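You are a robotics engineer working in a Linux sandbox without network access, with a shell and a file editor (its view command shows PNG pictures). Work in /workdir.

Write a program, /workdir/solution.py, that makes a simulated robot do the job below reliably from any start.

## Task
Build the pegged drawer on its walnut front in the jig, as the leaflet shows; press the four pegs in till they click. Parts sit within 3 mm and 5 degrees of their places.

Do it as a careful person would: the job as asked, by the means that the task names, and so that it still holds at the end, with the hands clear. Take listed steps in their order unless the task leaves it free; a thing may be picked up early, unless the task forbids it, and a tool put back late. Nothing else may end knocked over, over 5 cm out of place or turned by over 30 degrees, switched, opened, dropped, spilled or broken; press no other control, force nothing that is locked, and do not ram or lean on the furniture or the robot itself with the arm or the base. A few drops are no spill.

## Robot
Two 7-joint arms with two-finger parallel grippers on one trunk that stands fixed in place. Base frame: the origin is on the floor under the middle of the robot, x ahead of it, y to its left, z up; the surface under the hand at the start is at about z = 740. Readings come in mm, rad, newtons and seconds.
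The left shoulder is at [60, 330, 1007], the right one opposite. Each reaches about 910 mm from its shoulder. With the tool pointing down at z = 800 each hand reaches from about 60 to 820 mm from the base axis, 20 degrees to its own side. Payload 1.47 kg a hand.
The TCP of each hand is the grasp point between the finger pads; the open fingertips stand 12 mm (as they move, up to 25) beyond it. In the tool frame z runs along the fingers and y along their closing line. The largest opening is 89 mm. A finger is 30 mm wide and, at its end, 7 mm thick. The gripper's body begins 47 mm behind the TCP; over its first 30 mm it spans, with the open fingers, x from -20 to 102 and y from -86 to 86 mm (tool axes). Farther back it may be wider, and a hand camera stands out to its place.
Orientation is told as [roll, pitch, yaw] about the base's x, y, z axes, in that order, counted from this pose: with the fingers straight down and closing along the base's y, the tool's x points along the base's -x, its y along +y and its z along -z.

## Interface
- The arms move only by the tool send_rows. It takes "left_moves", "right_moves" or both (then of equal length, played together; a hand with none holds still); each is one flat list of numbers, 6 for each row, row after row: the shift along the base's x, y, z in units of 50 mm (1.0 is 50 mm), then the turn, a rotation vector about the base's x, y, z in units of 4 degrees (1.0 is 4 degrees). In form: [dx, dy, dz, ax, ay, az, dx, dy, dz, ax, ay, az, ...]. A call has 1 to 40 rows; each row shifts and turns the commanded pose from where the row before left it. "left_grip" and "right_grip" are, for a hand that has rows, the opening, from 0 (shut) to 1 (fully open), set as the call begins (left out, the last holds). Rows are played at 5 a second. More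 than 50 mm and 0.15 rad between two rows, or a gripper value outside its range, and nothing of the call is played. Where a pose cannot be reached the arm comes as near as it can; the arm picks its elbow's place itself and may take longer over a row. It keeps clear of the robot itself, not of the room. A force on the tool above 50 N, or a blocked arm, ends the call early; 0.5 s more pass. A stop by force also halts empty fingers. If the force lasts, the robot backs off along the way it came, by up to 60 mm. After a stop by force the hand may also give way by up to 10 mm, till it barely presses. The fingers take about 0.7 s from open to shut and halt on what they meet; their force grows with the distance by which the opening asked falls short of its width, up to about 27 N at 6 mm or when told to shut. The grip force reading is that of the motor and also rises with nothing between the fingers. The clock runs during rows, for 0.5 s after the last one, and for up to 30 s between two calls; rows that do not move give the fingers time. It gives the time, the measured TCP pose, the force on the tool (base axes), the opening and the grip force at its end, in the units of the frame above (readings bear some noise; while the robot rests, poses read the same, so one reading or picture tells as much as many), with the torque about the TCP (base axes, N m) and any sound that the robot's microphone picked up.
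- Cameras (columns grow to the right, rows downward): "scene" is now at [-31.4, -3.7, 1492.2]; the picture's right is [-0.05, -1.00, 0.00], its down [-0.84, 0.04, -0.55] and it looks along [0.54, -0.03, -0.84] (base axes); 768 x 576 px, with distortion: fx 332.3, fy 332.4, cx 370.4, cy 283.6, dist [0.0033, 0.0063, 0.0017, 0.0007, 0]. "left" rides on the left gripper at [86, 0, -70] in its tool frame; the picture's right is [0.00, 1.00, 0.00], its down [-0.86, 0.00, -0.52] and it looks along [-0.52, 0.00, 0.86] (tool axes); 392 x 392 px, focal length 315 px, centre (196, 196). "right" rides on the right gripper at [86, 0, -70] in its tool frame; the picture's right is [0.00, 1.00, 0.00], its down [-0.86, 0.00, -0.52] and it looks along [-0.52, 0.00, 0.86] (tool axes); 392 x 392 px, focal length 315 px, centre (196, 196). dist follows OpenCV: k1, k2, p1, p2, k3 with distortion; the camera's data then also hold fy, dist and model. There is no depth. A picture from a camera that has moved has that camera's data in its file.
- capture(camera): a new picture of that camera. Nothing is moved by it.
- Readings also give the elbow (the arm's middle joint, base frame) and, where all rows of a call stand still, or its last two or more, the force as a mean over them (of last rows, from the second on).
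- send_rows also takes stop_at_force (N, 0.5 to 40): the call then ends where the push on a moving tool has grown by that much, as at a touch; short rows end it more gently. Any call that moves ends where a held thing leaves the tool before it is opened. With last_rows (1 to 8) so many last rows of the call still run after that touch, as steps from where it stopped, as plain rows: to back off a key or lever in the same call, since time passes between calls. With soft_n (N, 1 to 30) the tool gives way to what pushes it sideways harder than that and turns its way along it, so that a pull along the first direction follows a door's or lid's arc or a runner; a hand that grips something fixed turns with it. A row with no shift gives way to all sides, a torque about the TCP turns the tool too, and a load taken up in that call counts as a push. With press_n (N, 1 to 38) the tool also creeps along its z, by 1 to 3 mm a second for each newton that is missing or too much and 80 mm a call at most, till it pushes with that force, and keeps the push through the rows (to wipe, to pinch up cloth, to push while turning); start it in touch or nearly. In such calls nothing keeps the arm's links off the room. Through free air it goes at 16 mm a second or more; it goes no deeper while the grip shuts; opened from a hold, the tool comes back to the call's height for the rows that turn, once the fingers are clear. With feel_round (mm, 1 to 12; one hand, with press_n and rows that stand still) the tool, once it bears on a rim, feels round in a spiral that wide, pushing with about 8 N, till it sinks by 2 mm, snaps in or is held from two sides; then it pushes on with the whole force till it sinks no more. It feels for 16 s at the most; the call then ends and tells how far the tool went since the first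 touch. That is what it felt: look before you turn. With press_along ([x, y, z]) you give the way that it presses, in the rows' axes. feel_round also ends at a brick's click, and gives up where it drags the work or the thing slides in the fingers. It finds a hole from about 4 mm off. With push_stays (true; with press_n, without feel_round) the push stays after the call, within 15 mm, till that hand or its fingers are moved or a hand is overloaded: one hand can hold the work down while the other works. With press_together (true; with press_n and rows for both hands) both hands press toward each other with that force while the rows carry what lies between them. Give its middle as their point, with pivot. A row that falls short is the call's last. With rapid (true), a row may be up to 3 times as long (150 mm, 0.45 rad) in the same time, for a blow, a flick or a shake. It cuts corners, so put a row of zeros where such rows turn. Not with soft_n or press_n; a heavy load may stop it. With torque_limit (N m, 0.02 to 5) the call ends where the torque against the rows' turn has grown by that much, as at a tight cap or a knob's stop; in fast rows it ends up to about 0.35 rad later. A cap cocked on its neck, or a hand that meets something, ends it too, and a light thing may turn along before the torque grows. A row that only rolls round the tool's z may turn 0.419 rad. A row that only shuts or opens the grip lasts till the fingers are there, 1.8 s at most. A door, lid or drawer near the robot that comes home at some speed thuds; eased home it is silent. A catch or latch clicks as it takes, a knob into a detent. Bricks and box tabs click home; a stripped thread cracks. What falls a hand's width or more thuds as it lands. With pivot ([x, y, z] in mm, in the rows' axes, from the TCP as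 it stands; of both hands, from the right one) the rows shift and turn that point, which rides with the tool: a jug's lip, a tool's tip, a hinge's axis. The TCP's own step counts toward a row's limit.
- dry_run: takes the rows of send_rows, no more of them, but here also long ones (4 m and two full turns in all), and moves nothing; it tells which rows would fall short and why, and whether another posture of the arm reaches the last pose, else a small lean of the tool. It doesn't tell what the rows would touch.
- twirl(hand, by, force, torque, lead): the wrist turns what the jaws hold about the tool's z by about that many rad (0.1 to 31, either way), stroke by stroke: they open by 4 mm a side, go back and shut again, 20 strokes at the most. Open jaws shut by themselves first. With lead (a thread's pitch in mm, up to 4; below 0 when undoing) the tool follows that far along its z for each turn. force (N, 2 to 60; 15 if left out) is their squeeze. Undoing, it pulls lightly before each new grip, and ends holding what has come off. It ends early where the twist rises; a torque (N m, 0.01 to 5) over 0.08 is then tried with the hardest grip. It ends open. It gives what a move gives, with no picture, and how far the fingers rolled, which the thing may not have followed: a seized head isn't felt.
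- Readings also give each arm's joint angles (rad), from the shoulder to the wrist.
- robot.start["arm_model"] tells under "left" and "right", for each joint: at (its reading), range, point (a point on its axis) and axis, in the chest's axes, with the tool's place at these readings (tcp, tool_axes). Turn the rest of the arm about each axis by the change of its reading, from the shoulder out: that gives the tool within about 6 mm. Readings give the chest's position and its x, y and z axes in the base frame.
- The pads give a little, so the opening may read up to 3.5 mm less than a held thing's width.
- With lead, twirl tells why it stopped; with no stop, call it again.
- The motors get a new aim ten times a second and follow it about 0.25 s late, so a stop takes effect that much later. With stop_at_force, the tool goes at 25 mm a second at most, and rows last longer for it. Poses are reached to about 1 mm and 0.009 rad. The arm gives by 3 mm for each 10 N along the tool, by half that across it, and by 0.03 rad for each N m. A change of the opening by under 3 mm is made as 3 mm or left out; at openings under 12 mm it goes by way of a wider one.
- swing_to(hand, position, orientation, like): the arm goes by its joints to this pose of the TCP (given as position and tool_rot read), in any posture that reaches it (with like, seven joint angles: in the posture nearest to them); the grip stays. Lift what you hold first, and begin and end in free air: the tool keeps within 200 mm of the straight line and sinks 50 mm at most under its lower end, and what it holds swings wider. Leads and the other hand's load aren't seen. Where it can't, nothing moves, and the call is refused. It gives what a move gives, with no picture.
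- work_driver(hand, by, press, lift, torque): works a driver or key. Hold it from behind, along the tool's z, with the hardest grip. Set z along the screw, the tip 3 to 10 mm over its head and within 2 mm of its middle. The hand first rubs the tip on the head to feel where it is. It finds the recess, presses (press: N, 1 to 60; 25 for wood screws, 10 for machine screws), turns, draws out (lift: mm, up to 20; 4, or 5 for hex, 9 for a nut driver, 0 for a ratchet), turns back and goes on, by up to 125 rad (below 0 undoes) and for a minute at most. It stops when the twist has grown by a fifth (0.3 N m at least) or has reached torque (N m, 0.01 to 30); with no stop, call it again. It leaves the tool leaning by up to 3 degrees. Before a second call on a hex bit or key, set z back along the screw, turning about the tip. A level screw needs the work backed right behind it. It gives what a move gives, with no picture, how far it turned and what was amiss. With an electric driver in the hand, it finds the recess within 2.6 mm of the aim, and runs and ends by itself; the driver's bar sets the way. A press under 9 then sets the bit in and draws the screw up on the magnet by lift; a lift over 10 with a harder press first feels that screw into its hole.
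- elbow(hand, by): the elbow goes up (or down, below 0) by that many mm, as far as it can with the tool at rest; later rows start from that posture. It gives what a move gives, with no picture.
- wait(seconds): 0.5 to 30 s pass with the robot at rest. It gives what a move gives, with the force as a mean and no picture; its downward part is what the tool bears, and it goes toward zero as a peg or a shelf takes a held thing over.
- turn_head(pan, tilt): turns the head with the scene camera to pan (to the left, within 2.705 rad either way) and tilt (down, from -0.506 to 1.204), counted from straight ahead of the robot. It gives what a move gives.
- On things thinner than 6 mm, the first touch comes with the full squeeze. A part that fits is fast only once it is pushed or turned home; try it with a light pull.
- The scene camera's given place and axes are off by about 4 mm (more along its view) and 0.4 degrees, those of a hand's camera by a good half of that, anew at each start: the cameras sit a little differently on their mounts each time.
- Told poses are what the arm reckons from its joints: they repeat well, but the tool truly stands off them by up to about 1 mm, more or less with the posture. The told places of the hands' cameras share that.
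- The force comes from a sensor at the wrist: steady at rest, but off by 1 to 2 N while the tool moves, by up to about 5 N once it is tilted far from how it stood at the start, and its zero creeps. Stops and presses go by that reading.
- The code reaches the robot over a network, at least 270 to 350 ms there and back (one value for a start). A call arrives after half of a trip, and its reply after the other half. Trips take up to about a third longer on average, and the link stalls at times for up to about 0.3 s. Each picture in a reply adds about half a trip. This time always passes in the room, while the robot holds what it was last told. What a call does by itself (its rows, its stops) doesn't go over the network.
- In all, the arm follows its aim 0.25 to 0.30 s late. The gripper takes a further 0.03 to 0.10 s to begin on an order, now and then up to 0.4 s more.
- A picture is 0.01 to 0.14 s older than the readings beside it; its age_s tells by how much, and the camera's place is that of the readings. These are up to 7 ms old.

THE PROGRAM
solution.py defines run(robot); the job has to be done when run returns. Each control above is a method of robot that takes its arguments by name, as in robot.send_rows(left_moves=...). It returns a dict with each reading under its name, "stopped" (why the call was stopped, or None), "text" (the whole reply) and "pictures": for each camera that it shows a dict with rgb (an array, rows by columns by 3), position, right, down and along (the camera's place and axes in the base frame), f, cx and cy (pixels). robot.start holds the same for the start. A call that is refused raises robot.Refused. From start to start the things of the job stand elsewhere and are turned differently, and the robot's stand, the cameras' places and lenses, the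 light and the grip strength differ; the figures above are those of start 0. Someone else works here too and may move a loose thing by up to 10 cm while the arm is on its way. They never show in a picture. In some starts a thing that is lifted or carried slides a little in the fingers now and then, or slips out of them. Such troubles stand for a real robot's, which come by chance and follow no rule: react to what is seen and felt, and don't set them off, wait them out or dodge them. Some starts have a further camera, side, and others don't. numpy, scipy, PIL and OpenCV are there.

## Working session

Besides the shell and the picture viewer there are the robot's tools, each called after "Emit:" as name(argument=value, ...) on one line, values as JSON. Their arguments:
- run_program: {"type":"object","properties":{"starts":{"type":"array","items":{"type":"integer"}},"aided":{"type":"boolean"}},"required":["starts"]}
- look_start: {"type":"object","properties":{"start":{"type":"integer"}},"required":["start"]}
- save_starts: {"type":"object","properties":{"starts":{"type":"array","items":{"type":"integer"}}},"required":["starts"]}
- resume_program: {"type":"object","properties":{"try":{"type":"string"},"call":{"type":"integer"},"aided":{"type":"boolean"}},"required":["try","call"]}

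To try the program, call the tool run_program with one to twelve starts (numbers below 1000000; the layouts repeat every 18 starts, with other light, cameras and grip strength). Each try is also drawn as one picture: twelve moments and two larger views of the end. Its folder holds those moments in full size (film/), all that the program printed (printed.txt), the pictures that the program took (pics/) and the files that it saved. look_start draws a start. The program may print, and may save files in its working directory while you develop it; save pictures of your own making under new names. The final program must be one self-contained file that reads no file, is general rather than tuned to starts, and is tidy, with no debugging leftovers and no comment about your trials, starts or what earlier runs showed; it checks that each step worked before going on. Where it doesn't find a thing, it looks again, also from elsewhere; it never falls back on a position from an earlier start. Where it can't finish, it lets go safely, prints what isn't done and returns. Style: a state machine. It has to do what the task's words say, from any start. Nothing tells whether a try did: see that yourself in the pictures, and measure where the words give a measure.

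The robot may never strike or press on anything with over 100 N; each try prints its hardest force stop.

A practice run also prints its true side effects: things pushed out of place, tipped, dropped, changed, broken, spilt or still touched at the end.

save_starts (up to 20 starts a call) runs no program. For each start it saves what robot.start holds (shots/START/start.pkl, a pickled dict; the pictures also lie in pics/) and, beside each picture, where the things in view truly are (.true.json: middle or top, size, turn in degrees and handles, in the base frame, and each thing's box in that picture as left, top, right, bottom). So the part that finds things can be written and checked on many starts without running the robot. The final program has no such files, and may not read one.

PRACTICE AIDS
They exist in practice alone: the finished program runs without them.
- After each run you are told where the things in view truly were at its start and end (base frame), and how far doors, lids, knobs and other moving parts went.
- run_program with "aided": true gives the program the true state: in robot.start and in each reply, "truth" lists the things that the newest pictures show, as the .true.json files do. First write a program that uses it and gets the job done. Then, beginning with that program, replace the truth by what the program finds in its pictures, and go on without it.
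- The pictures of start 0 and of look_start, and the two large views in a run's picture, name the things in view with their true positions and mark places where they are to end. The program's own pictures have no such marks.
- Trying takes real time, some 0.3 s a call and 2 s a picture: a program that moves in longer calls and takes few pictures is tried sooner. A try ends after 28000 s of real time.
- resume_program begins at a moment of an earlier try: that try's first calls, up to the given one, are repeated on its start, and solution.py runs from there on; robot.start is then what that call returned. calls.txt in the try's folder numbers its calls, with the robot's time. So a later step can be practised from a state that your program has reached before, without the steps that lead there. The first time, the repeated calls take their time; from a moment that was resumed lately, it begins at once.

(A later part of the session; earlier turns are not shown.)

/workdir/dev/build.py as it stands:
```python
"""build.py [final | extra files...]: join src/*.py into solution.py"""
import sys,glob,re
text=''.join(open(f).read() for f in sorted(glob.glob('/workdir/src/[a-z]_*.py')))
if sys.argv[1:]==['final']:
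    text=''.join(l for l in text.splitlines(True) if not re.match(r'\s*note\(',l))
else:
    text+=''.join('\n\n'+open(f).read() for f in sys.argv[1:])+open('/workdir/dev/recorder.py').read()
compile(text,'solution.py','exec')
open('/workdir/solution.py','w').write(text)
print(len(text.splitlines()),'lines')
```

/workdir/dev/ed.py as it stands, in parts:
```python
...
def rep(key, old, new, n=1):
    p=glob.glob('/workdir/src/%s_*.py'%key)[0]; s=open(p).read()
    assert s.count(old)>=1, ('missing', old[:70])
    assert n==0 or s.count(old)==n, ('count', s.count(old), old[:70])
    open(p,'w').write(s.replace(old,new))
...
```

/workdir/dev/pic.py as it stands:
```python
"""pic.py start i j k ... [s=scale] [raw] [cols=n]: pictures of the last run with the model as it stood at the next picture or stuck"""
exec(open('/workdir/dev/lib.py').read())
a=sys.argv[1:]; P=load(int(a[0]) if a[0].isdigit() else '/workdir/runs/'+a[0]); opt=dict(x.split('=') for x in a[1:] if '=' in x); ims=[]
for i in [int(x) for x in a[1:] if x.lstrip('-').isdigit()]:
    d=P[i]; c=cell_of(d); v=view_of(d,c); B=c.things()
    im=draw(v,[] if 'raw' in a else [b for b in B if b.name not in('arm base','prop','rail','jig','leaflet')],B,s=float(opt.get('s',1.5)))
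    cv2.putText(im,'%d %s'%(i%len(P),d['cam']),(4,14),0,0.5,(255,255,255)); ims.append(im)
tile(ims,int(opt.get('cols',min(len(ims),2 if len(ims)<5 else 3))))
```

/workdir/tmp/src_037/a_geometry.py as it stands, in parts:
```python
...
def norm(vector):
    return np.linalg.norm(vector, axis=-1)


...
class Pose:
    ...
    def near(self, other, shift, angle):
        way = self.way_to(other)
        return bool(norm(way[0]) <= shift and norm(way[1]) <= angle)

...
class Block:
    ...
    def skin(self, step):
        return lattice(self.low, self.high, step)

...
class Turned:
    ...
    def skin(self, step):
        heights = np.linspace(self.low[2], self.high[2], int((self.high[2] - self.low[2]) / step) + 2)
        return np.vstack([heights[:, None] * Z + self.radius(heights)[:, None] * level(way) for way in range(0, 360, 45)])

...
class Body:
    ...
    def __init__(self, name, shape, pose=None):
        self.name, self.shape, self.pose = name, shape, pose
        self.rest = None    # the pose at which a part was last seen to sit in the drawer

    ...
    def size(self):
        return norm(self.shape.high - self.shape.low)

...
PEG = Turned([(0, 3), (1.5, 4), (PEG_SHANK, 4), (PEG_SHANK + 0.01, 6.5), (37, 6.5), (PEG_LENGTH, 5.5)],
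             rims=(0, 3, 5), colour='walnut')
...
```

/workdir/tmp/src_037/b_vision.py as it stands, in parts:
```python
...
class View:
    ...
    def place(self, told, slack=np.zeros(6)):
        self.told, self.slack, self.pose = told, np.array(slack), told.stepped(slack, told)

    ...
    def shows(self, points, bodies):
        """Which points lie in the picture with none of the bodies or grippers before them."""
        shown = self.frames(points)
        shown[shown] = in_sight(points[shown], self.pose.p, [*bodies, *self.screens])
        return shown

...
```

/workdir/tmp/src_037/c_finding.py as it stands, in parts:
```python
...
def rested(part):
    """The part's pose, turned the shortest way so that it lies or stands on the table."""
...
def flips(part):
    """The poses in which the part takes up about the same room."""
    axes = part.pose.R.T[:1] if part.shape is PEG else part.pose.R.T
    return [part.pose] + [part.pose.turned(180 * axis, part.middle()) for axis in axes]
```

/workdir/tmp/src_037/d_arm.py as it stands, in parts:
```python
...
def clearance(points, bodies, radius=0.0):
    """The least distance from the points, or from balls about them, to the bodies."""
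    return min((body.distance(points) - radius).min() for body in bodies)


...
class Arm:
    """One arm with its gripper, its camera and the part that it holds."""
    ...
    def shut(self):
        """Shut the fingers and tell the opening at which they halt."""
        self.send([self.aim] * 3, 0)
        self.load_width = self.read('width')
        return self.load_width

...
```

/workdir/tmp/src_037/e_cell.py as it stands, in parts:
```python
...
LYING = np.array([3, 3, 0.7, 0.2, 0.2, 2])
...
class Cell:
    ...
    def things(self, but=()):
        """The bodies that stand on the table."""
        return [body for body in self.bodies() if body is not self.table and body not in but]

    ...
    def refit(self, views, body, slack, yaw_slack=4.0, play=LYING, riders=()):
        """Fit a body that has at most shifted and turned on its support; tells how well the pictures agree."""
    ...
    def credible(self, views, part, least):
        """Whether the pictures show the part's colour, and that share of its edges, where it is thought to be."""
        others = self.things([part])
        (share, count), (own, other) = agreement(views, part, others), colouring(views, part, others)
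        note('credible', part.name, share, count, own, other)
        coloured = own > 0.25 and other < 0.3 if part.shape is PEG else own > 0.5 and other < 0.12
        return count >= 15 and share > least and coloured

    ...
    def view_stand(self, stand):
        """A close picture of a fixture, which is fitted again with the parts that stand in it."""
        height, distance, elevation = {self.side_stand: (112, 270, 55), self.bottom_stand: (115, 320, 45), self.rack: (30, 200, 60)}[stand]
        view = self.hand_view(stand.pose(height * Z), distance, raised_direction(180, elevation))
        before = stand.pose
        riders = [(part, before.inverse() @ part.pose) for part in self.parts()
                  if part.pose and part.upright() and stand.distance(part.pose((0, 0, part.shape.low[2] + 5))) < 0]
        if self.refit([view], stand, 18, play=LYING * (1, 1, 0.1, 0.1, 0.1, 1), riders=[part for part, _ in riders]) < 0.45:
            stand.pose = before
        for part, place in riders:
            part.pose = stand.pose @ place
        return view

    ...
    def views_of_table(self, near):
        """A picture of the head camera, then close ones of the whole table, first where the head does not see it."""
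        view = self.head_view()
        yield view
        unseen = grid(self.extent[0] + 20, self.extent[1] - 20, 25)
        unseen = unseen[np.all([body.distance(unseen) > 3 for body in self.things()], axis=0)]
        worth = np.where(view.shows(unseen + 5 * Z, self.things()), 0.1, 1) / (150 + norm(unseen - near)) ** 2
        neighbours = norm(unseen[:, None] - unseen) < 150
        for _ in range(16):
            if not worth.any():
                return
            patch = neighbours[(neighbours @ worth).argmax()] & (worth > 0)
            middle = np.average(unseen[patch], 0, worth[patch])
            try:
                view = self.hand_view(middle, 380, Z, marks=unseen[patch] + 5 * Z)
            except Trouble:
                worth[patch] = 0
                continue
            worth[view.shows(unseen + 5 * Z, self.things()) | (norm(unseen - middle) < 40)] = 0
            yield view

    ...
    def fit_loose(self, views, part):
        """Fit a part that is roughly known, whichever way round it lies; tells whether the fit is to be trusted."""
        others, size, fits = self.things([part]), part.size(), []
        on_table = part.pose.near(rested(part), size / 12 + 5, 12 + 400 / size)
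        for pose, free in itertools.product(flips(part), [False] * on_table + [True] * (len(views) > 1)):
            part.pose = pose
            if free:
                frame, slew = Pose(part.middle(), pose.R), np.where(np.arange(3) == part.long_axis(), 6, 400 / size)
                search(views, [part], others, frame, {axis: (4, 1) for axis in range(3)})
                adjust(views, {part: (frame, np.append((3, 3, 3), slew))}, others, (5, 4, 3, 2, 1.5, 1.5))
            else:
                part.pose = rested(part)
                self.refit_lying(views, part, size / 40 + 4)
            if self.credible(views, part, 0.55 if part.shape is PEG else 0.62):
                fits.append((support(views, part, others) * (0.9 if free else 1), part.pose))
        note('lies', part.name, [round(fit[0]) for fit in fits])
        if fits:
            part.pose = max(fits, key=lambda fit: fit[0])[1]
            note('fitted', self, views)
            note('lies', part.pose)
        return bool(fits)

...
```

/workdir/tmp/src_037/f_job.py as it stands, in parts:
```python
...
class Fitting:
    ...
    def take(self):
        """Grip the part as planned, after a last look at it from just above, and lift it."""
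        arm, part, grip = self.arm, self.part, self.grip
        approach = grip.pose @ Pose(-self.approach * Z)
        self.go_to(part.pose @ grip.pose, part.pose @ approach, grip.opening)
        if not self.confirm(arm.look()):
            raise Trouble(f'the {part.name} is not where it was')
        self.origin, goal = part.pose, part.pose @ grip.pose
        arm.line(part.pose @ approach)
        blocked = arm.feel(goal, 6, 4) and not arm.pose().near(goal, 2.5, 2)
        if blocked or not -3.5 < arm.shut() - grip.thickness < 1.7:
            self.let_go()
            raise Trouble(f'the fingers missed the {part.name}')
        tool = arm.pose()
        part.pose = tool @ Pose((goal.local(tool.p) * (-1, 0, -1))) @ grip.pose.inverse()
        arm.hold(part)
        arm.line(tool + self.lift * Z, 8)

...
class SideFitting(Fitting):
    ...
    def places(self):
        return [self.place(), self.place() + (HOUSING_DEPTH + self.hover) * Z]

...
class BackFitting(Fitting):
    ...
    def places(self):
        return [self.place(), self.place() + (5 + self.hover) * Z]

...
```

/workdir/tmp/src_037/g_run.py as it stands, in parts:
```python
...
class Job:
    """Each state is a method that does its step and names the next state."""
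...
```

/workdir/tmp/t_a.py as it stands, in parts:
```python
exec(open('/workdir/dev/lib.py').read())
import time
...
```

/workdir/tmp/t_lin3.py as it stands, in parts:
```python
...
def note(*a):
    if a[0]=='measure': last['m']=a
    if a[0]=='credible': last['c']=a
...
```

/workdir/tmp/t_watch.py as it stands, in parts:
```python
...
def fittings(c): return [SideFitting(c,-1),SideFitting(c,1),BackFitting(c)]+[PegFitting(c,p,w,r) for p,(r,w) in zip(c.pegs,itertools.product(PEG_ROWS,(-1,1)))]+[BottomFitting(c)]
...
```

View /workdir/tmp/m.png

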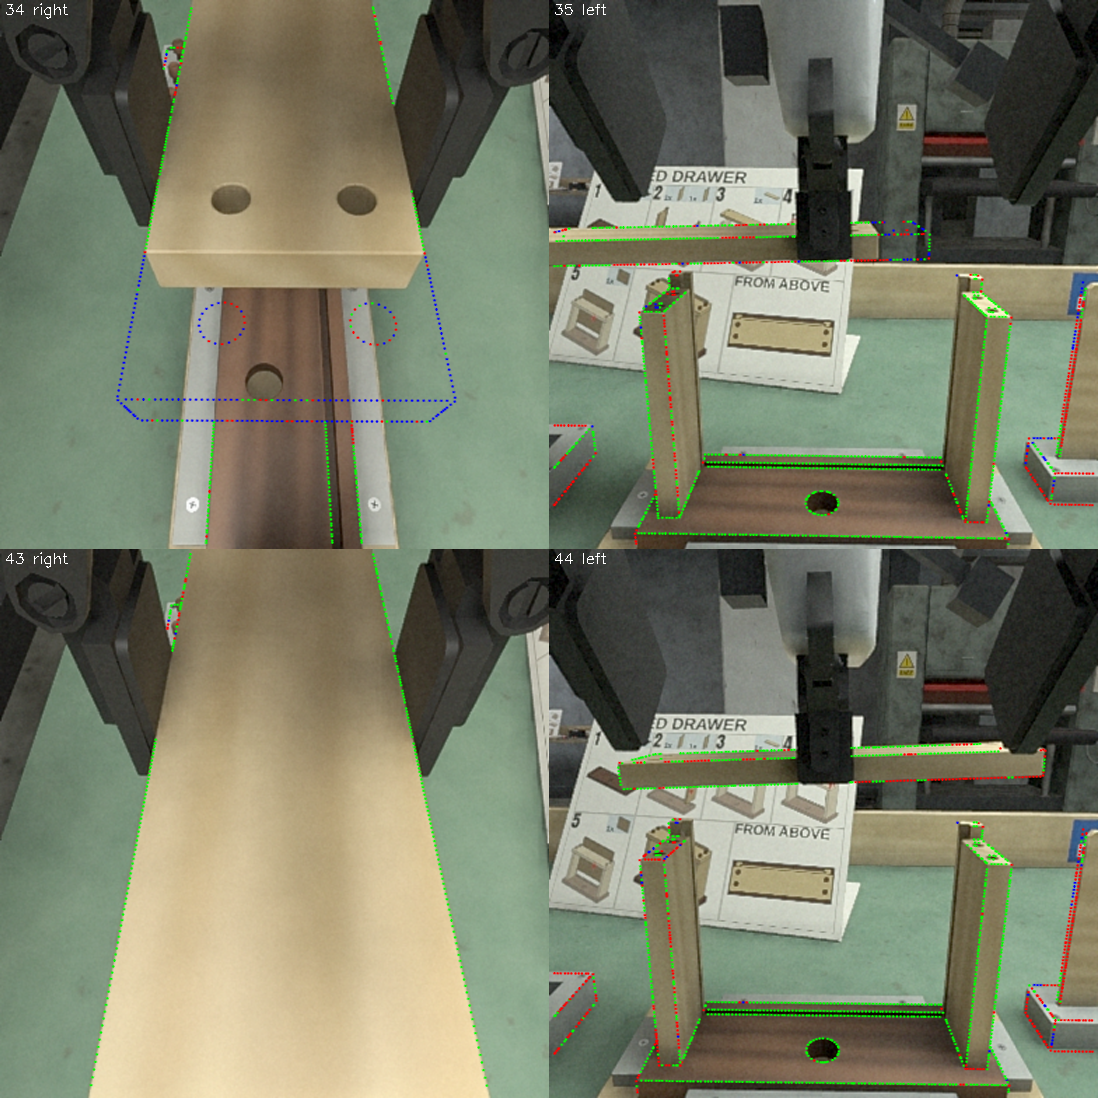

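```bash
cd /workdir && sed -n 148,172p runs/036_start106/log.txt | cut -c1-190; grep -n "pic \|TROUBLE\|^lies" runs/037_start103/log.txt | sed -n 10,50p | cut -c1-100; python3 dev/pic.py 106 33 41 s=1.4
```

```text
credible left side 0.95 634 1.00 0.00
in place left side [280] [ 0.41  0.25 -0.33  0.21 -0.    0.25]
plan back right 4.90 [   0.      0.      7.2   127.28 -127.28    0.  ]
  send l t=285.3 p=[ 485.    55.  1069.5] tilt=[ 0.4 -1.6] yaw=-179.8 F=[0.5, -0.4, -0.6] w=35.1 q=[ 0.3  0.1  0.3  1.7 -0.   1.4  0.6]  
  swing l t=288.9 p=[ 306.9   20.5 1174.9] tilt=[-26.  -14.8] yaw=40.1 F=[0.9, -0.2, -0.2] w=35.1 q=[ 0.9 -0.6 -0.   2.2  0.1  1.1 -1.6]  
  send l t=290.4 p=[ 306.7   20.3 1174.8] tilt=[-25.9 -15.2] yaw=40.0 F=[0.7, 0.1, -0.2] w=88.7 q=[ 0.9 -0.6 -0.   2.2  0.1  1.1 -1.6]  
  send r t=292.0 p=[385.5  46.8 861.6] tilt=[  0.1 -45.2] yaw=59.9 F=[0.0, 0.0, -0.1] w=88.7 q=[ 0.9  0.1  0.2  2.4 -1.4  0.7 -2. ]  
makes way left
  swing l t=295.6 p=[ 150.   709.9 1106.5] tilt=[-0.  -0.1] yaw=-100.2 F=[0.4, -0.3, -0.5] w=88.7 q=[-1.3 -0.3 -0.   1.9 -0.   1.5  0.1]  
  send r t=316.4 p=[ 610.7 -162.5  806.9] tilt=[ 0.3 -0.2] yaw=92.6 F=[-0.2, 0.0, 0.0] w=76.0 q=[ 0.5  0.6 -0.2  1.8  0.2  0.8  1.7]  
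  pic 33 right t=316
refit back [ 610.67 -161.2   754.52    0.2    -0.01    2.74] 1.00 343
refit back [ 610.68 -161.3   754.27    0.29   -0.01    2.74] 1.00 343
credible back 1.00 343 0.99 0.00
  send r t=318.4 p=[ 610.8 -161.5  806.3] tilt=[ 0.3 -0.2] yaw=92.6 F=[-0.1, -0.2, -0.2] w=76.0 q=[ 0.5  0.6 -0.2  1.8  0.2  0.8  1.7]  
  send r t=321.5 p=[ 610.5 -161.1  761.6] tilt=[ 0.3 -0.2] yaw=92.6 F=[0.0, -0.3, -0.5] w=76.0 q=[ 0.5  0.6 -0.2  1.8  0.2  0.7  1.7]  
  send r t=323.2 p=[ 611.  -160.8  762.1] tilt=[ 0.2 -0.2] yaw=92.7 F=[-1.1, 0.1, 2.2] w=57.7 q=[ 0.5  0.6 -0.2  1.8  0.2  0.7  1.7]  
  send r t=325.6 p=[ 610.9 -160.7  792.2] tilt=[ 0.2 -0.2] yaw=92.6 F=[-0.5, 0.1, -1.5] w=57.7 q=[ 0.5  0.6 -0.2  1.8  0.2  0.8  1.7]  
  send r t=332.5 p=[476.6 -48.8 978.5] tilt=[-1.8  0. ] yaw=89.7 F=[-0.1, -0.5, -1.1] w=57.7 q=[ 0.8  0.1 -0.2  1.9 -0.   1.2  2.2]  
  send l t=347.9 p=[ 306.4  -50.2 1020.1] tilt=[ -0.1 -45. ] yaw=0.2 F=[0.7, -0.3, 0.3] w=88.7 q=[-0.2 -1.1  1.2  2.4  0.5  0.8 -2.4]  
  swing l t=350.1 p=[ 306.5  -50.1 1019.7] tilt=[ -0.3 -44.9] yaw=0.2 F=[0.9, -0.1, 0.5] w=88.7 q=[ 0.5 -0.3  0.7  2.4 -0.7  0.9 -1.5] elbow 143 
  pic 34 right t=350
  pic 35 left t=350
measure back [476.31 -47.81 970.97  -1.65  -0.04  -0.52] 2 in hand moved [-0.5   1.84  0.44  0.13 -0.04 -0.19]
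credible back 0.62 560 0.62 0.37
36:  pic 9 scene t=97
41:  pic 10 left t=106
45:  pic 11 right t=112
51:  pic 12 scene t=125
55:  pic 13 right t=132
56:lies back []
60:  pic 14 right t=139
65:lies back [122, 134]
66:lies [298.11 -71.92 754.33  -2.84  20.93  19.61]
69:  pic 15 left t=148
80:  pic 16 left t=170
87:TROUBLE the right side slipped out of the fingers
92:  pic 17 left t=190
99:  pic 18 left t=201
102:TROUBLE the right side is not where it was
105:  pic 19 left t=207
113:  pic 20 scene t=220
117:  pic 21 left t=227
130:lies right side [5]
131:lies [ 465.62  296.88  911.67    1.1  -179.98    0.  ]
140:  pic 22 left t=242
144:TROUBLE the right side is not where it was
148:  pic 23 scene t=251
152:  pic 24 left t=257
165:lies right side [8]
166:lies [464.19 296.52 909.83  -1.26 179.99   0.01]
175:  pic 25 left t=273
179:TROUBLE the right side is not where it was
183:  pic 26 scene t=281
187:  pic 27 left t=288
200:lies right side []
202:  pic 28 left t=296
219:lies right side [191, 77, 47]
220:lies [464.02 295.05 747.66  -0.48   4.41  -0.34]
227:  pic 29 left t=330
235:  pic 30 left t=346
236:  pic 31 right t=346
240:  pic 32 left t=351
241:  pic 33 right t=351
246:  pic 34 left t=355
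247:  pic 35 right t=355
```

View /workdir/tmp/m.png

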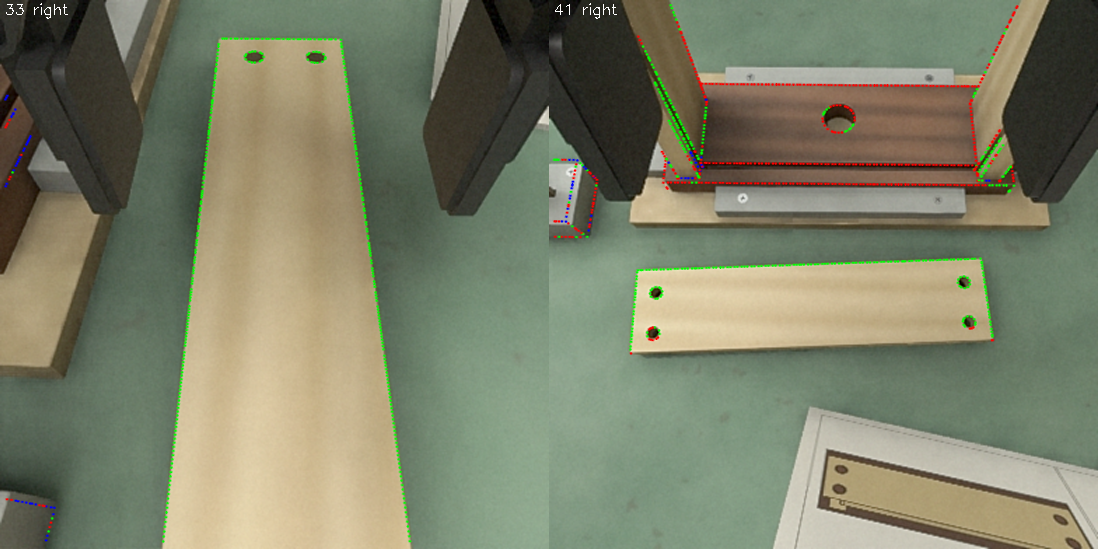

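```bash
cd /workdir && grep -n "TROUBLE" runs/037_start101/log.txt; n=$(grep -n "TROUBLE" runs/037_start101/log.txt | head -1 | cut -d: -f1); sed -n "$((n-32)),$((n+95))p" runs/037_start101/log.txt | grep -v "^refit\|^credible" | cut -c1-175 | sed 's/  */ /g; s/q=\[[^]]*\]//'
```

```text
441:TROUBLE the fingers missed the peg
478:TROUBLE the fingers missed the peg
 swing l t=674.8 p=[ 329.5 279.5 1069.9] tilt=[ 0.1 -0.2] yaw=20.0 F=[0.1, -0.9, 0.2] w=0.0  
 send l t=677.7 p=[329.6 279.5 880.5] tilt=[0.1 0. ] yaw=20.1 F=[0.0, -0.8, -0.1] w=88.8  
 pic 77 left t=678
 send l t=681.9 p=[ 330.1 279.6 1070. ] tilt=[0.1 0.1] yaw=20.1 F=[-0.2, -0.9, -0.4] w=88.8  
 swing l t=685.9 p=[ 150.6 710.2 1106.9] tilt=[-0. -0.1] yaw=-100.1 F=[0.1, -0.8, 0.1] w=88.8  
 pic 78 scene t=686
blob peg [335.73 197.6 740. ]
 swing l t=691.6 p=[ 363.5 245.1 1070. ] tilt=[-26. 15.1] yaw=60.3 F=[0.3, -0.8, -0.4] w=88.8  
 send l t=694.8 p=[363.1 245.5 830.7] tilt=[-26.1 14.8] yaw=59.9 F=[0.0, -0.8, -0.3] w=88.8  
 pic 79 left t=695
lies peg [11, 3]
lies [307.63 201.23 743.54 52.61 67.47 33.51]
plan peg left 9.14 [ -9.93 16.27 20.92 -39.28 116.05 -107.63]
plan peg right 10.38 [ 11.9 -19.5 38. -122.99 69.02 62.67]
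plan peg left 9.06 [ -9.93 16.27 20.92 -39.28 116.05 -107.63]
 send l t=703.2 p=[325.6 196.2 795. ] tilt=[ 0.1 -0.1] yaw=78.5 F=[0.0, -0.8, 0.2] w=50.8  
 pic 80 left t=703
 send l t=704.9 p=[325.6 195.1 794.8] tilt=[ 0.1 -0.1] yaw=76.9 F=[0.0, -0.5, 0.2] w=50.8  
 send l t=707.2 p=[326.1 195.7 765.2] tilt=[ 0.1 -0. ] yaw=77.0 F=[-0.1, -0.8, 0.3] w=50.8  
 send l t=708.8 p=[327. 195.2 764.9] tilt=[ 0.1 -0.4] yaw=77.1 F=[-1.9, -0.3, 9.1] w=40.8  
 send l t=710.7 p=[327. 195.2 764.8] tilt=[ 0.1 -0.5] yaw=77.2 F=[0.0, -0.9, 0.3] w=50.8  
 send l t=712.6 p=[326.6 195.3 795.4] tilt=[ 0. -0.6] yaw=77.2 F=[-0.2, -0.7, 0.1] w=50.8  
TROUBLE the fingers missed the peg
 send l t=714.5 p=[327. 195.4 814.3] tilt=[ 0. -0.6] yaw=77.2 F=[0.0, -0.8, -0.1] w=50.8  
 send l t=718.7 p=[329.2 280.3 880.5] tilt=[-0.1 -0.2] yaw=19.6 F=[-0.1, -1.1, -0.1] w=88.8  
 pic 81 left t=719
 send l t=723.1 p=[ 328.5 280.8 1070.1] tilt=[-0.2 -0.3] yaw=19.1 F=[-0.5, -0.8, 0.0] w=88.8  
 swing l t=727.2 p=[ 149.8 710. 1107.1] tilt=[-0.1 -0.1] yaw=-100.0 F=[-0.2, -0.9, -0.1] w=88.8  
 pic 82 scene t=727
blob peg [335.14 197.78 740. ]
 swing l t=731.9 p=[ 362.8 245.3 1069.8] tilt=[-26.1 15.1] yaw=59.7 F=[0.3, -0.5, -0.2] w=88.8  
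 send l t=735.2 p=[362.7 245.5 831.1] tilt=[-25.8 14.9] yaw=60.3 F=[0.0, -0.6, 0.0] w=88.8  
 pic 83 left t=735
lies peg [10, 3]
lies [307.85 200.8 743.45 81.41 42.44 72.46]
plan peg right 9.33 [ 5.84 18.24 20.94 95.15 -14.86 -13.38]
plan peg right 10.20 [-21.83 6.99 37.96 19.49 124.8 -9.93]
plan peg right 9.25 [ 5.84 18.24 20.94 95.15 -14.86 -13.38]
 swing r t=743.9 p=[ 325.6 125.4 1070.2] tilt=[-0.1 -0.2] yaw=-107.4 F=[-0.8, 0.3, -0.6] w=88.8  
makes way left
 send l t=752.8 p=[ 362.2 316.1 1070. ] tilt=[-25.5 14.8] yaw=110.7 F=[0.2, -0.5, -0.2] w=88.8  
 swing l t=755.8 p=[ 149.6 710. 1107.1] tilt=[-0. -0.2] yaw=-100.0 F=[-0.3, -0.8, 0.0] w=88.8  
 send r t=759.6 p=[326.1 194.3 794.7] tilt=[0. 0.4] yaw=-107.2 F=[-0.6, -0.1, -0.5] w=50.8  
 pic 84 right t=760
 send r t=761.2 p=[327.1 195.7 794.8] tilt=[0. 0.4] yaw=-106.6 F=[-0.9, 0.2, -0.8] w=50.8  
 send r t=763.5 p=[327.1 195.8 764.1] tilt=[0. 0.4] yaw=-106.7 F=[-1.0, 0.2, -0.6] w=50.8  
 send r t=765.1 p=[325.5 195.9 764.7] tilt=[0. 0.5] yaw=-106.6 F=[-4.8, -0.3, 0.3] w=40.8  
 send r t=767.5 p=[324.1 195.2 764.9] tilt=[0. 0.7] yaw=-106.7 F=[-0.8, 0.5, -0.4] w=51.2  
 send r t=769.3 p=[324.9 195. 795. ] tilt=[0. 0.9] yaw=-106.4 F=[-1.1, 0.5, -0.5] w=51.2  
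TROUBLE the fingers missed the peg
 send r t=771.2 p=[325.2 195.1 814.7] tilt=[0. 0.9] yaw=-106.4 F=[-0.8, 0.3, -0.8] w=51.2  
 send r t=774.6 p=[ 325.2 194.5 1069.7] tilt=[0.3 1.2] yaw=-106.0 F=[-0.6, 0.6, -0.6] w=51.2  
 swing r t=778.6 p=[ 149.1 -710.1 1107. ] tilt=[ 0.2 -0.3] yaw=100.0 F=[-0.7, 0.3, -0.5] w=51.2  
 swing l t=783.2 p=[ 329.1 280.2 1070. ] tilt=[-0.2 -0.2] yaw=20.0 F=[-0.3, -0.4, 0.1] w=88.8  
 send l t=786.0 p=[328.9 279.8 880.7] tilt=[0.5 0.4] yaw=20.0 F=[-0.4, -0.6, 0.2] w=88.8  
 pic 85 left t=786
 send l t=790.4 p=[ 328.8 279.5 1070.3] tilt=[0.6 0.7] yaw=20.0 F=[-0.3, -0.5, -0.2] w=88.8  
 swing l t=794.4 p=[ 150.4 710.3 1106.9] tilt=[-0.2 -0.2] yaw=-99.8 F=[-0.2, -0.7, 0.1] w=88.8  
 pic 86 scene t=794
blob peg [329.55 198.7 740. ]
 swing l t=799.4 p=[ 377.4 226.1 1069.6] tilt=[-15.1 26.1] yaw=39.8 F=[0.1, -0.3, -0.2] w=88.8  
 send l t=802.7 p=[376.4 226.6 830.7] tilt=[-15.1 26.1] yaw=40.0 F=[0.3, -0.5, -0.2] w=88.8  
 pic 87 left t=803
lies peg [14]
lies [304.59 201.18 743.51 -7.44 85.36 -34.78]
plan peg right 10.41 [-17.09 -8.49 20.93 -88.34 48.55 -51.79]
plan peg right 10.30 [-22.9 1.43 37.96 3.93 125.95 -2. ]
plan peg left 10.43 [-17.09 -8.49 20.93 63.78 91.8 88.22]
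 send l t=810.8 p=[ 376.5 227.5 1070.2] tilt=[-15.2 26. ] yaw=40.0 F=[0.3, -0.7, -0.5] w=88.8  
 swing l t=816.4 p=[ 322.7 196.1 1069.7] tilt=[0.1 0.2] yaw=-112.4 F=[-0.1, -0.8, 0.0] w=88.8  
 send l t=819.9 p=[322.6 195.9 795.2] tilt=[-0.2 -0.2] yaw=-112.5 F=[-0.2, -0.6, 0.4] w=50.8  
 pic 88 left t=820
 send l t=821.5 p=[322.5 196. 795.1] tilt=[-0.2 -0.2] yaw=-112.0 F=[-0.1, -0.9, 0.2] w=50.8  
 send l t=823.8 p=[323.2 196. 764.5] tilt=[-0.2 -0.1] yaw=-112.0 F=[0.2, -1.1, 0.2] w=50.8  
 send l t=825.4 p=[322.3 195.8 764.9] tilt=[0. 0.1] yaw=-111.8 F=[-2.2, 0.9, 1.7] w=38.4  
 send l t=827.9 p=[322. 195.7 805.4] tilt=[-0. -0.1] yaw=-111.9 F=[0.0, -0.7, 0.1] w=38.4  
 send l t=831.4 p=[237.2 80.1 804.9] tilt=[-0. -0.1] yaw=-112.4 F=[0.0, -0.6, 0.2] w=38.4  
 send l t=835.6 p=[237.5 80.3 764.8] tilt=[-0. -0.1] yaw=-112.3 F=[-0.7, 0.0, 2.5] w=38.4  stopped in row 16 (left hand): the force on
 send l t=837.1 p=[237.5 80.2 764.8] tilt=[-0. -0.1] yaw=-112.3 F=[-0.2, -0.8, 0.1] w=51.2  
 send l t=839.0 p=[237.4 79.8 795.3] tilt=[-0. -0.1] yaw=-112.3 F=[0.0, -0.6, 0.1] w=51.2  
 send l t=842.9 p=[ 237.3 80.3 1070.6] tilt=[-0. -0.1] yaw=-112.3 F=[0.0, -0.6, -0.3] w=51.2  
 swing l t=849.1 p=[ 328.9 279.9 1069.5] tilt=[-0.1 -0. ] yaw=19.9 F=[-0.4, -0.9, 0.0] w=51.2  
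 send l t=852.0 p=[329.2 280.1 881.2] tilt=[-0.1 0.1] yaw=19.9 F=[-0.3, -0.7, 0.2] w=88.8  
 pic 89 left t=852
 send l t=856.1 p=[ 329.7 280.5 1070.8] tilt=[-0.1 -0. ] yaw=19.9 F=[-0.2, -0.6, -0.1] w=88.8  
 swing l t=860.3 p=[ 149.7 710.7 1107.3] tilt=[ 0.2 -0.2] yaw=-100.1 F=[0.0, -0.6, 0.2] w=88.8  
 pic 90 scene t=860
 swing l t=865.7 p=[ 534.4 42.1 1070.1] tilt=[ 0.2 -30.1] yaw=-179.9 F=[-0.6, -0.4, 0.0] w=88.8  
 send l t=867.5 p=[ 536. 43.2 1016.1] tilt=[ -0.3 -30.1] yaw=179.9 F=[-0.7, -0.7, 0.1] w=88.8  
 pic 91 left t=868
 send l t=872.8 p=[ 536.5 43.2 1069.9] tilt=[ -0.3 -30. ] yaw=179.8 F=[-0.5, -0.8, -0.5] w=88.8  
 swing l t=876.0 p=[ 688.8 342.2 1068.4] tilt=[-30. 0.2] yaw=-100.2 F=[0.1, -0.5, -0.7] w=88.8  
 send l t=879.2 p=[718.8 344.4 940.4] tilt=[-30. -0.2] yaw=-99.8 F=[-0.1, -0.5, -0.6] w=88.8  
 pic 92 left t=879
 send l t=882.6 p=[ 688.1 344.4 1071.9] tilt=[-29.8 -0.4] yaw=-99.6 F=[-0.4, -0.4, -0.7] w=88.8  
 send l t=883.7 p=[ 689.3 344.2 1069.7] tilt=[-29.9 -0.4] yaw=-99.6 F=[0.0, -0.3, -0.4] w=88.8  
 swing l t=888.2 p=[ 307.1 132.3 1070.3] tilt=[-26.1 15. ] yaw=60.1 F=[0.3, -0.2, -0.6] w=88.8  
```

```bash
cd /workdir && cat dev/ed.py && python3 - <<'E'
import sys; sys.path.insert(0,'/workdir/dev')
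from ed import *
rep('f',"if blocked or not -3.5 < arm.shut() - grip.thickness < 1.7:","if blocked or not -3.5 < arm.shut() - grip.thickness < max(1.7, grip.thickness / 10):")
rep('e',"""        others, size, fits = self.things([part]), part.size(), []
        on_table = part.pose.near(rested(part), size / 12 + 5, 12 + 400 / size)
        for pose, free in itertools.product(flips(part), [False] * on_table + [True] * (len(views) > 1)):
""","""        others, size, fits = self.things([part]), part.size(), []
        on_table = part.pose.near(rested(part), size / 8 + 5, 30 + 300 / size)
        least = 0.55 if part.shape is PEG else 0.62 if len(views) > 1 else 0.8
        for pose, free in itertools.product(flips(part), [False] * on_table + [True] * (len(views) > 1)):
""")
rep('e',"if self.credible(views, part, 0.55 if part.shape is PEG else 0.62):\n                fits.append","if clearance(part.skin(), others) > (-30 if free else -5) and self.credible(views, part, least):\n                fits.append")
rep('e',"""        if self.refit([view], stand, 18, play=LYING * (1, 1, 0.1, 0.1, 0.1, 1), riders=[part for part, _ in riders]) < 0.45:
            stand.pose = before
""","""        if not stand.rest:
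            share = self.refit([view], stand, 18, play=LYING * (1, 1, 0.1, 0.1, 0.1, 1), riders=[part for part, _ in riders])
            stand.pose, stand.rest = stand.pose if share > 0.45 else before, stand.pose if share > 0.7 else None
""")
rep('a',"self.rest = None    # the pose at which a part was last seen to sit in the drawer","self.rest = None    # the pose at which it was seen to stand for good")
rep('e',"worth = np.where(view.shows(unseen + 5 * Z, self.things()), 0.1, 1) / (150 + norm(unseen - near)) ** 2","worth = np.where(view.shows(unseen + 5 * Z, self.things()), 0.1, 1) / (150 + norm(unseen - near)) ** 2 + (norm(unseen - near) < 35)")
E
grep -h "^refit rack\|^refit side stand\|^refit bottom stand" runs/03[67]_*/log.txt | awk '{print $2, $(NF-1)}' | sort | awk '{a[$1]=a[$1]" "$2} END{for(k in a) print k, a[k]}'; grep -h "^credible back\|^credible .* side" runs/036_*/log.txt | wc -l; for s in 100 102 104 105 107 108 111; do grep -B8 "^lies back" runs/036_start$s/log.txt | grep "^credible\|^lies" | tr '\n' ';'; echo; done
```

```text
"""from ed import rep: rep(file, old, new)"""
import glob
def rep(key, old, new, n=1):
    p=glob.glob('/workdir/src/%s_*.py'%key)[0]; s=open(p).read()
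    assert s.count(old)>=1, ('missing', old[:70])
    assert n==0 or s.count(old)==n, ('count', s.count(old), old[:70])
    open(p,'w').write(s.replace(old,new))
def between(key, a, b, new):
    """replace from the start of a up to (not including) b"""
    p=glob.glob('/workdir/src/%s_*.py'%key)[0]; s=open(p).read()
    assert s.count(a)==1, ('count', s.count(a), a[:70])
    i=s.index(a); j=s.index(b,i+1) if b else len(s)
    open(p,'w').write(s[:i]+new+s[j:])
side  0.60 0.62 0.63 0.63 0.65 0.65 0.66 0.68 0.72 0.78 0.79 0.79 0.80 0.80 0.80 0.81 0.81 0.81 0.82 0.82 0.82 0.83 0.84 0.84 0.84 0.85 0.85 0.85 0.85 0.86 0.86 0.86 0.86 0.87 0.87 0.87 0.87 0.88 0.89
bottom  0.54 0.54 0.54 0.55 0.55 0.57 0.58 0.58 0.59 0.59 0.59 0.59 0.59 0.60 0.60 0.60 0.60 0.60 0.60 0.60 0.61 0.61 0.61 0.61 0.61 0.62 0.63
rack  0.85 0.85 0.86 0.86 0.87 0.87 0.87 0.88 0.88 0.88 0.89 0.89 0.89 0.90 0.90 0.90 0.90 0.90 0.90 0.90 0.91 0.91 0.91 0.92 0.93 0.93 0.93 0.93 0.93 0.93 0.93 0.93 0.94 0.94 0.94 0.94 0.94 0.95 0.95 0.96 0.96 0.96 0.96 0.96 0.96 0.97 0.97 0.97 0.97 0.97 0.98 0.98 0.98 0.98 0.98 0.98 0.98 0.98 0.98 0.98 0.98 0.98 0.99 0.99 0.99 0.99 0.99 0.99 0.99 0.99 0.99 0.99 0.99 0.99 0.99 0.99 0.99 0.99 0.99 0.99 0.99 0.99 1.00 1.00 1.00
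311
credible back 0.96 276 1.00 0.00;credible back 0.87 273 1.00 0.00;credible back 0.74 317 1.00 0.00;lies back [105, 141, 118, 100];
credible back 0.81 211 0.99 0.01;credible back 0.98 212 0.99 0.01;credible back 0.68 257 1.00 0.00;lies back [85, 125, 78];
credible back 0.71 430 0.98 0.00;credible back 0.70 437 0.98 0.00;credible back 1.00 343 0.98 0.00;lies back [151, 129, 125, 188];
credible back 0.99 218 0.99 0.00;credible back 0.83 210 0.99 0.00;credible back 0.66 259 1.00 0.00;lies back [63, 127, 86, 69];
credible back 0.87 305 0.96 0.00;credible back 1.00 303 0.96 0.00;credible back 0.73 405 0.97 0.00;lies back [113, 138, 174, 126];
lies back [];credible back 0.96 572 0.92 0.00;credible back 0.58 716 0.92 0.01;credible back 0.57 696 0.92 0.01;credible back 0.81 583 0.93 0.01;lies back [265, 201];
credible back 1.00 219 1.00 0.00;credible back 0.81 221 1.00 0.00;credible back 0.57 308 1.00 0.00;lies back [127, 88];
```

```bash
cd /workdir && python3 - <<'E'
import sys; sys.path.insert(0,'/workdir/dev')
from ed import *
rep('e',"""        if not stand.rest:
            share =""","""        if stand.rest:
            stand.pose = stand.rest
        else:
            share =""")
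E
for f in runs/0[23]*_start*/log.txt; do if grep -q "slipped" $f; then echo "$f: $(grep -E '^plan |slipped' $f | awk '{if ($1=="plan") printf "%s ", substr($2,1,2); else printf "[SLIP %s] ", $3}')"; fi; done; ls -d runs/0[23]*_start* | wc -l
```

```text
runs/024_start10/log.txt: ri le ba [SLIP back] ba 
runs/030_start3/log.txt: ri le ba [SLIP back] ba pe pe pe pe bo 
runs/032_start5/log.txt: ri [SLIP right] ri ri ri 
runs/033_start10/log.txt: ri le ba ba pe pe [SLIP peg] pe pe pe pe pe bo 
runs/033_start12/log.txt: ri le ba ba pe pe [SLIP peg] pe pe pe pe pe pe pe pe pe pe pe pe pe pe pe pe pe pe pe pe pe pe pe pe pe pe pe pe pe pe pe pe pe pe pe pe pe pe pe pe pe pe pe pe pe pe pe pe pe pe pe pe pe pe pe pe pe pe pe pe pe pe pe pe pe pe pe pe pe pe pe pe pe pe pe pe pe pe pe pe pe pe pe 
runs/033_start5/log.txt: ri le ba pe pe [SLIP peg] pe pe 
runs/035_start12/log.txt: ri [SLIP right] ri ri ri ri le ba [SLIP back] ba pe pe pe pe bo 
runs/035_start19/log.txt: ri le ba pe [SLIP peg] pe pe pe pe bo 
runs/036_start103/log.txt: ri [SLIP right] ri ri ri ri ri ri ri 
runs/036_start110/log.txt: ri le ba pe pe pe pe [SLIP peg] 
runs/037_start103/log.txt: ri [SLIP right] ri ri ri ri ri ri ri ri ri ri ri ri le ba pe pe pe [SLIP peg] pe pe pe pe pe bo 
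runs/037_start110/log.txt: ri le ba pe pe pe [SLIP peg] pe pe bo 
67
```

```bash
cd /workdir && cat > dev/x_drop.py <<'E'
DROPS = {'right side': 0.6, 'left side': 0.6, 'back': 0.8}      # chance that the first carry of such a part is dropped
ONLY = 3                                                        # fittings to do: the first n, or a list
_send, _hold, _init = Arm.send, Arm.hold, Job.__init__
_D = {'left': {}, 'seen': set()}
def _job(self, robot):
    _init(self, robot)
    _D['rng'] = np.random.default_rng(int(robot.start['pictures']['scene']['rgb'][::37, ::41].astype(int).sum()))
    self.fittings = self.fittings[:ONLY] if isinstance(ONLY, int) else [self.fittings[k] for k in ONLY]
    _D['job'] = self
def _holding(self, part):
    if part not in _D['seen']:
        _D['seen'].add(part)
        if _D['rng'].random() < DROPS.get(part.name, 0):
            f = _D['job'].fitting
            total = f.lift + norm((f.place().p - part.pose.p)[:2]) + abs(f.places()[1].p[2] - part.pose.p[2] - f.lift) * 0.5
            _D['left'][part] = _D['rng'].uniform(25, total)
    _hold(self, part)
def _sending(self, poses, width=None, **options):
    part = self.load
    if part in _D['left'] and not options:
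        run = np.cumsum(norm(np.diff([self.aim.p] + [p.p for p in poses], axis=0)))
        if run[-1] > _D['left'][part]:
            k = int(np.argmax(run > _D['left'].pop(part)))
            if k > 1: _send(self, poses[:k - 1])
            rest = (poses[max(k - 1, 0):] + [poses[-1]] * 3)[:3]
            self.load = None
            _send(self, rest, self.load_width + 7)
            note('DROP', part.name, self.pose() @ self.grasp)
            self.load = part
            return _send(self, [self.aim] * 4, 0)
        _D['left'][part] -= run[-1]
    return _send(self, poses, width, **options)
Arm.send, Arm.hold, Job.__init__ = _sending, _holding, _job
E
python3 dev/build.py dev/x_drop.py
```

```text
2431 lines
```

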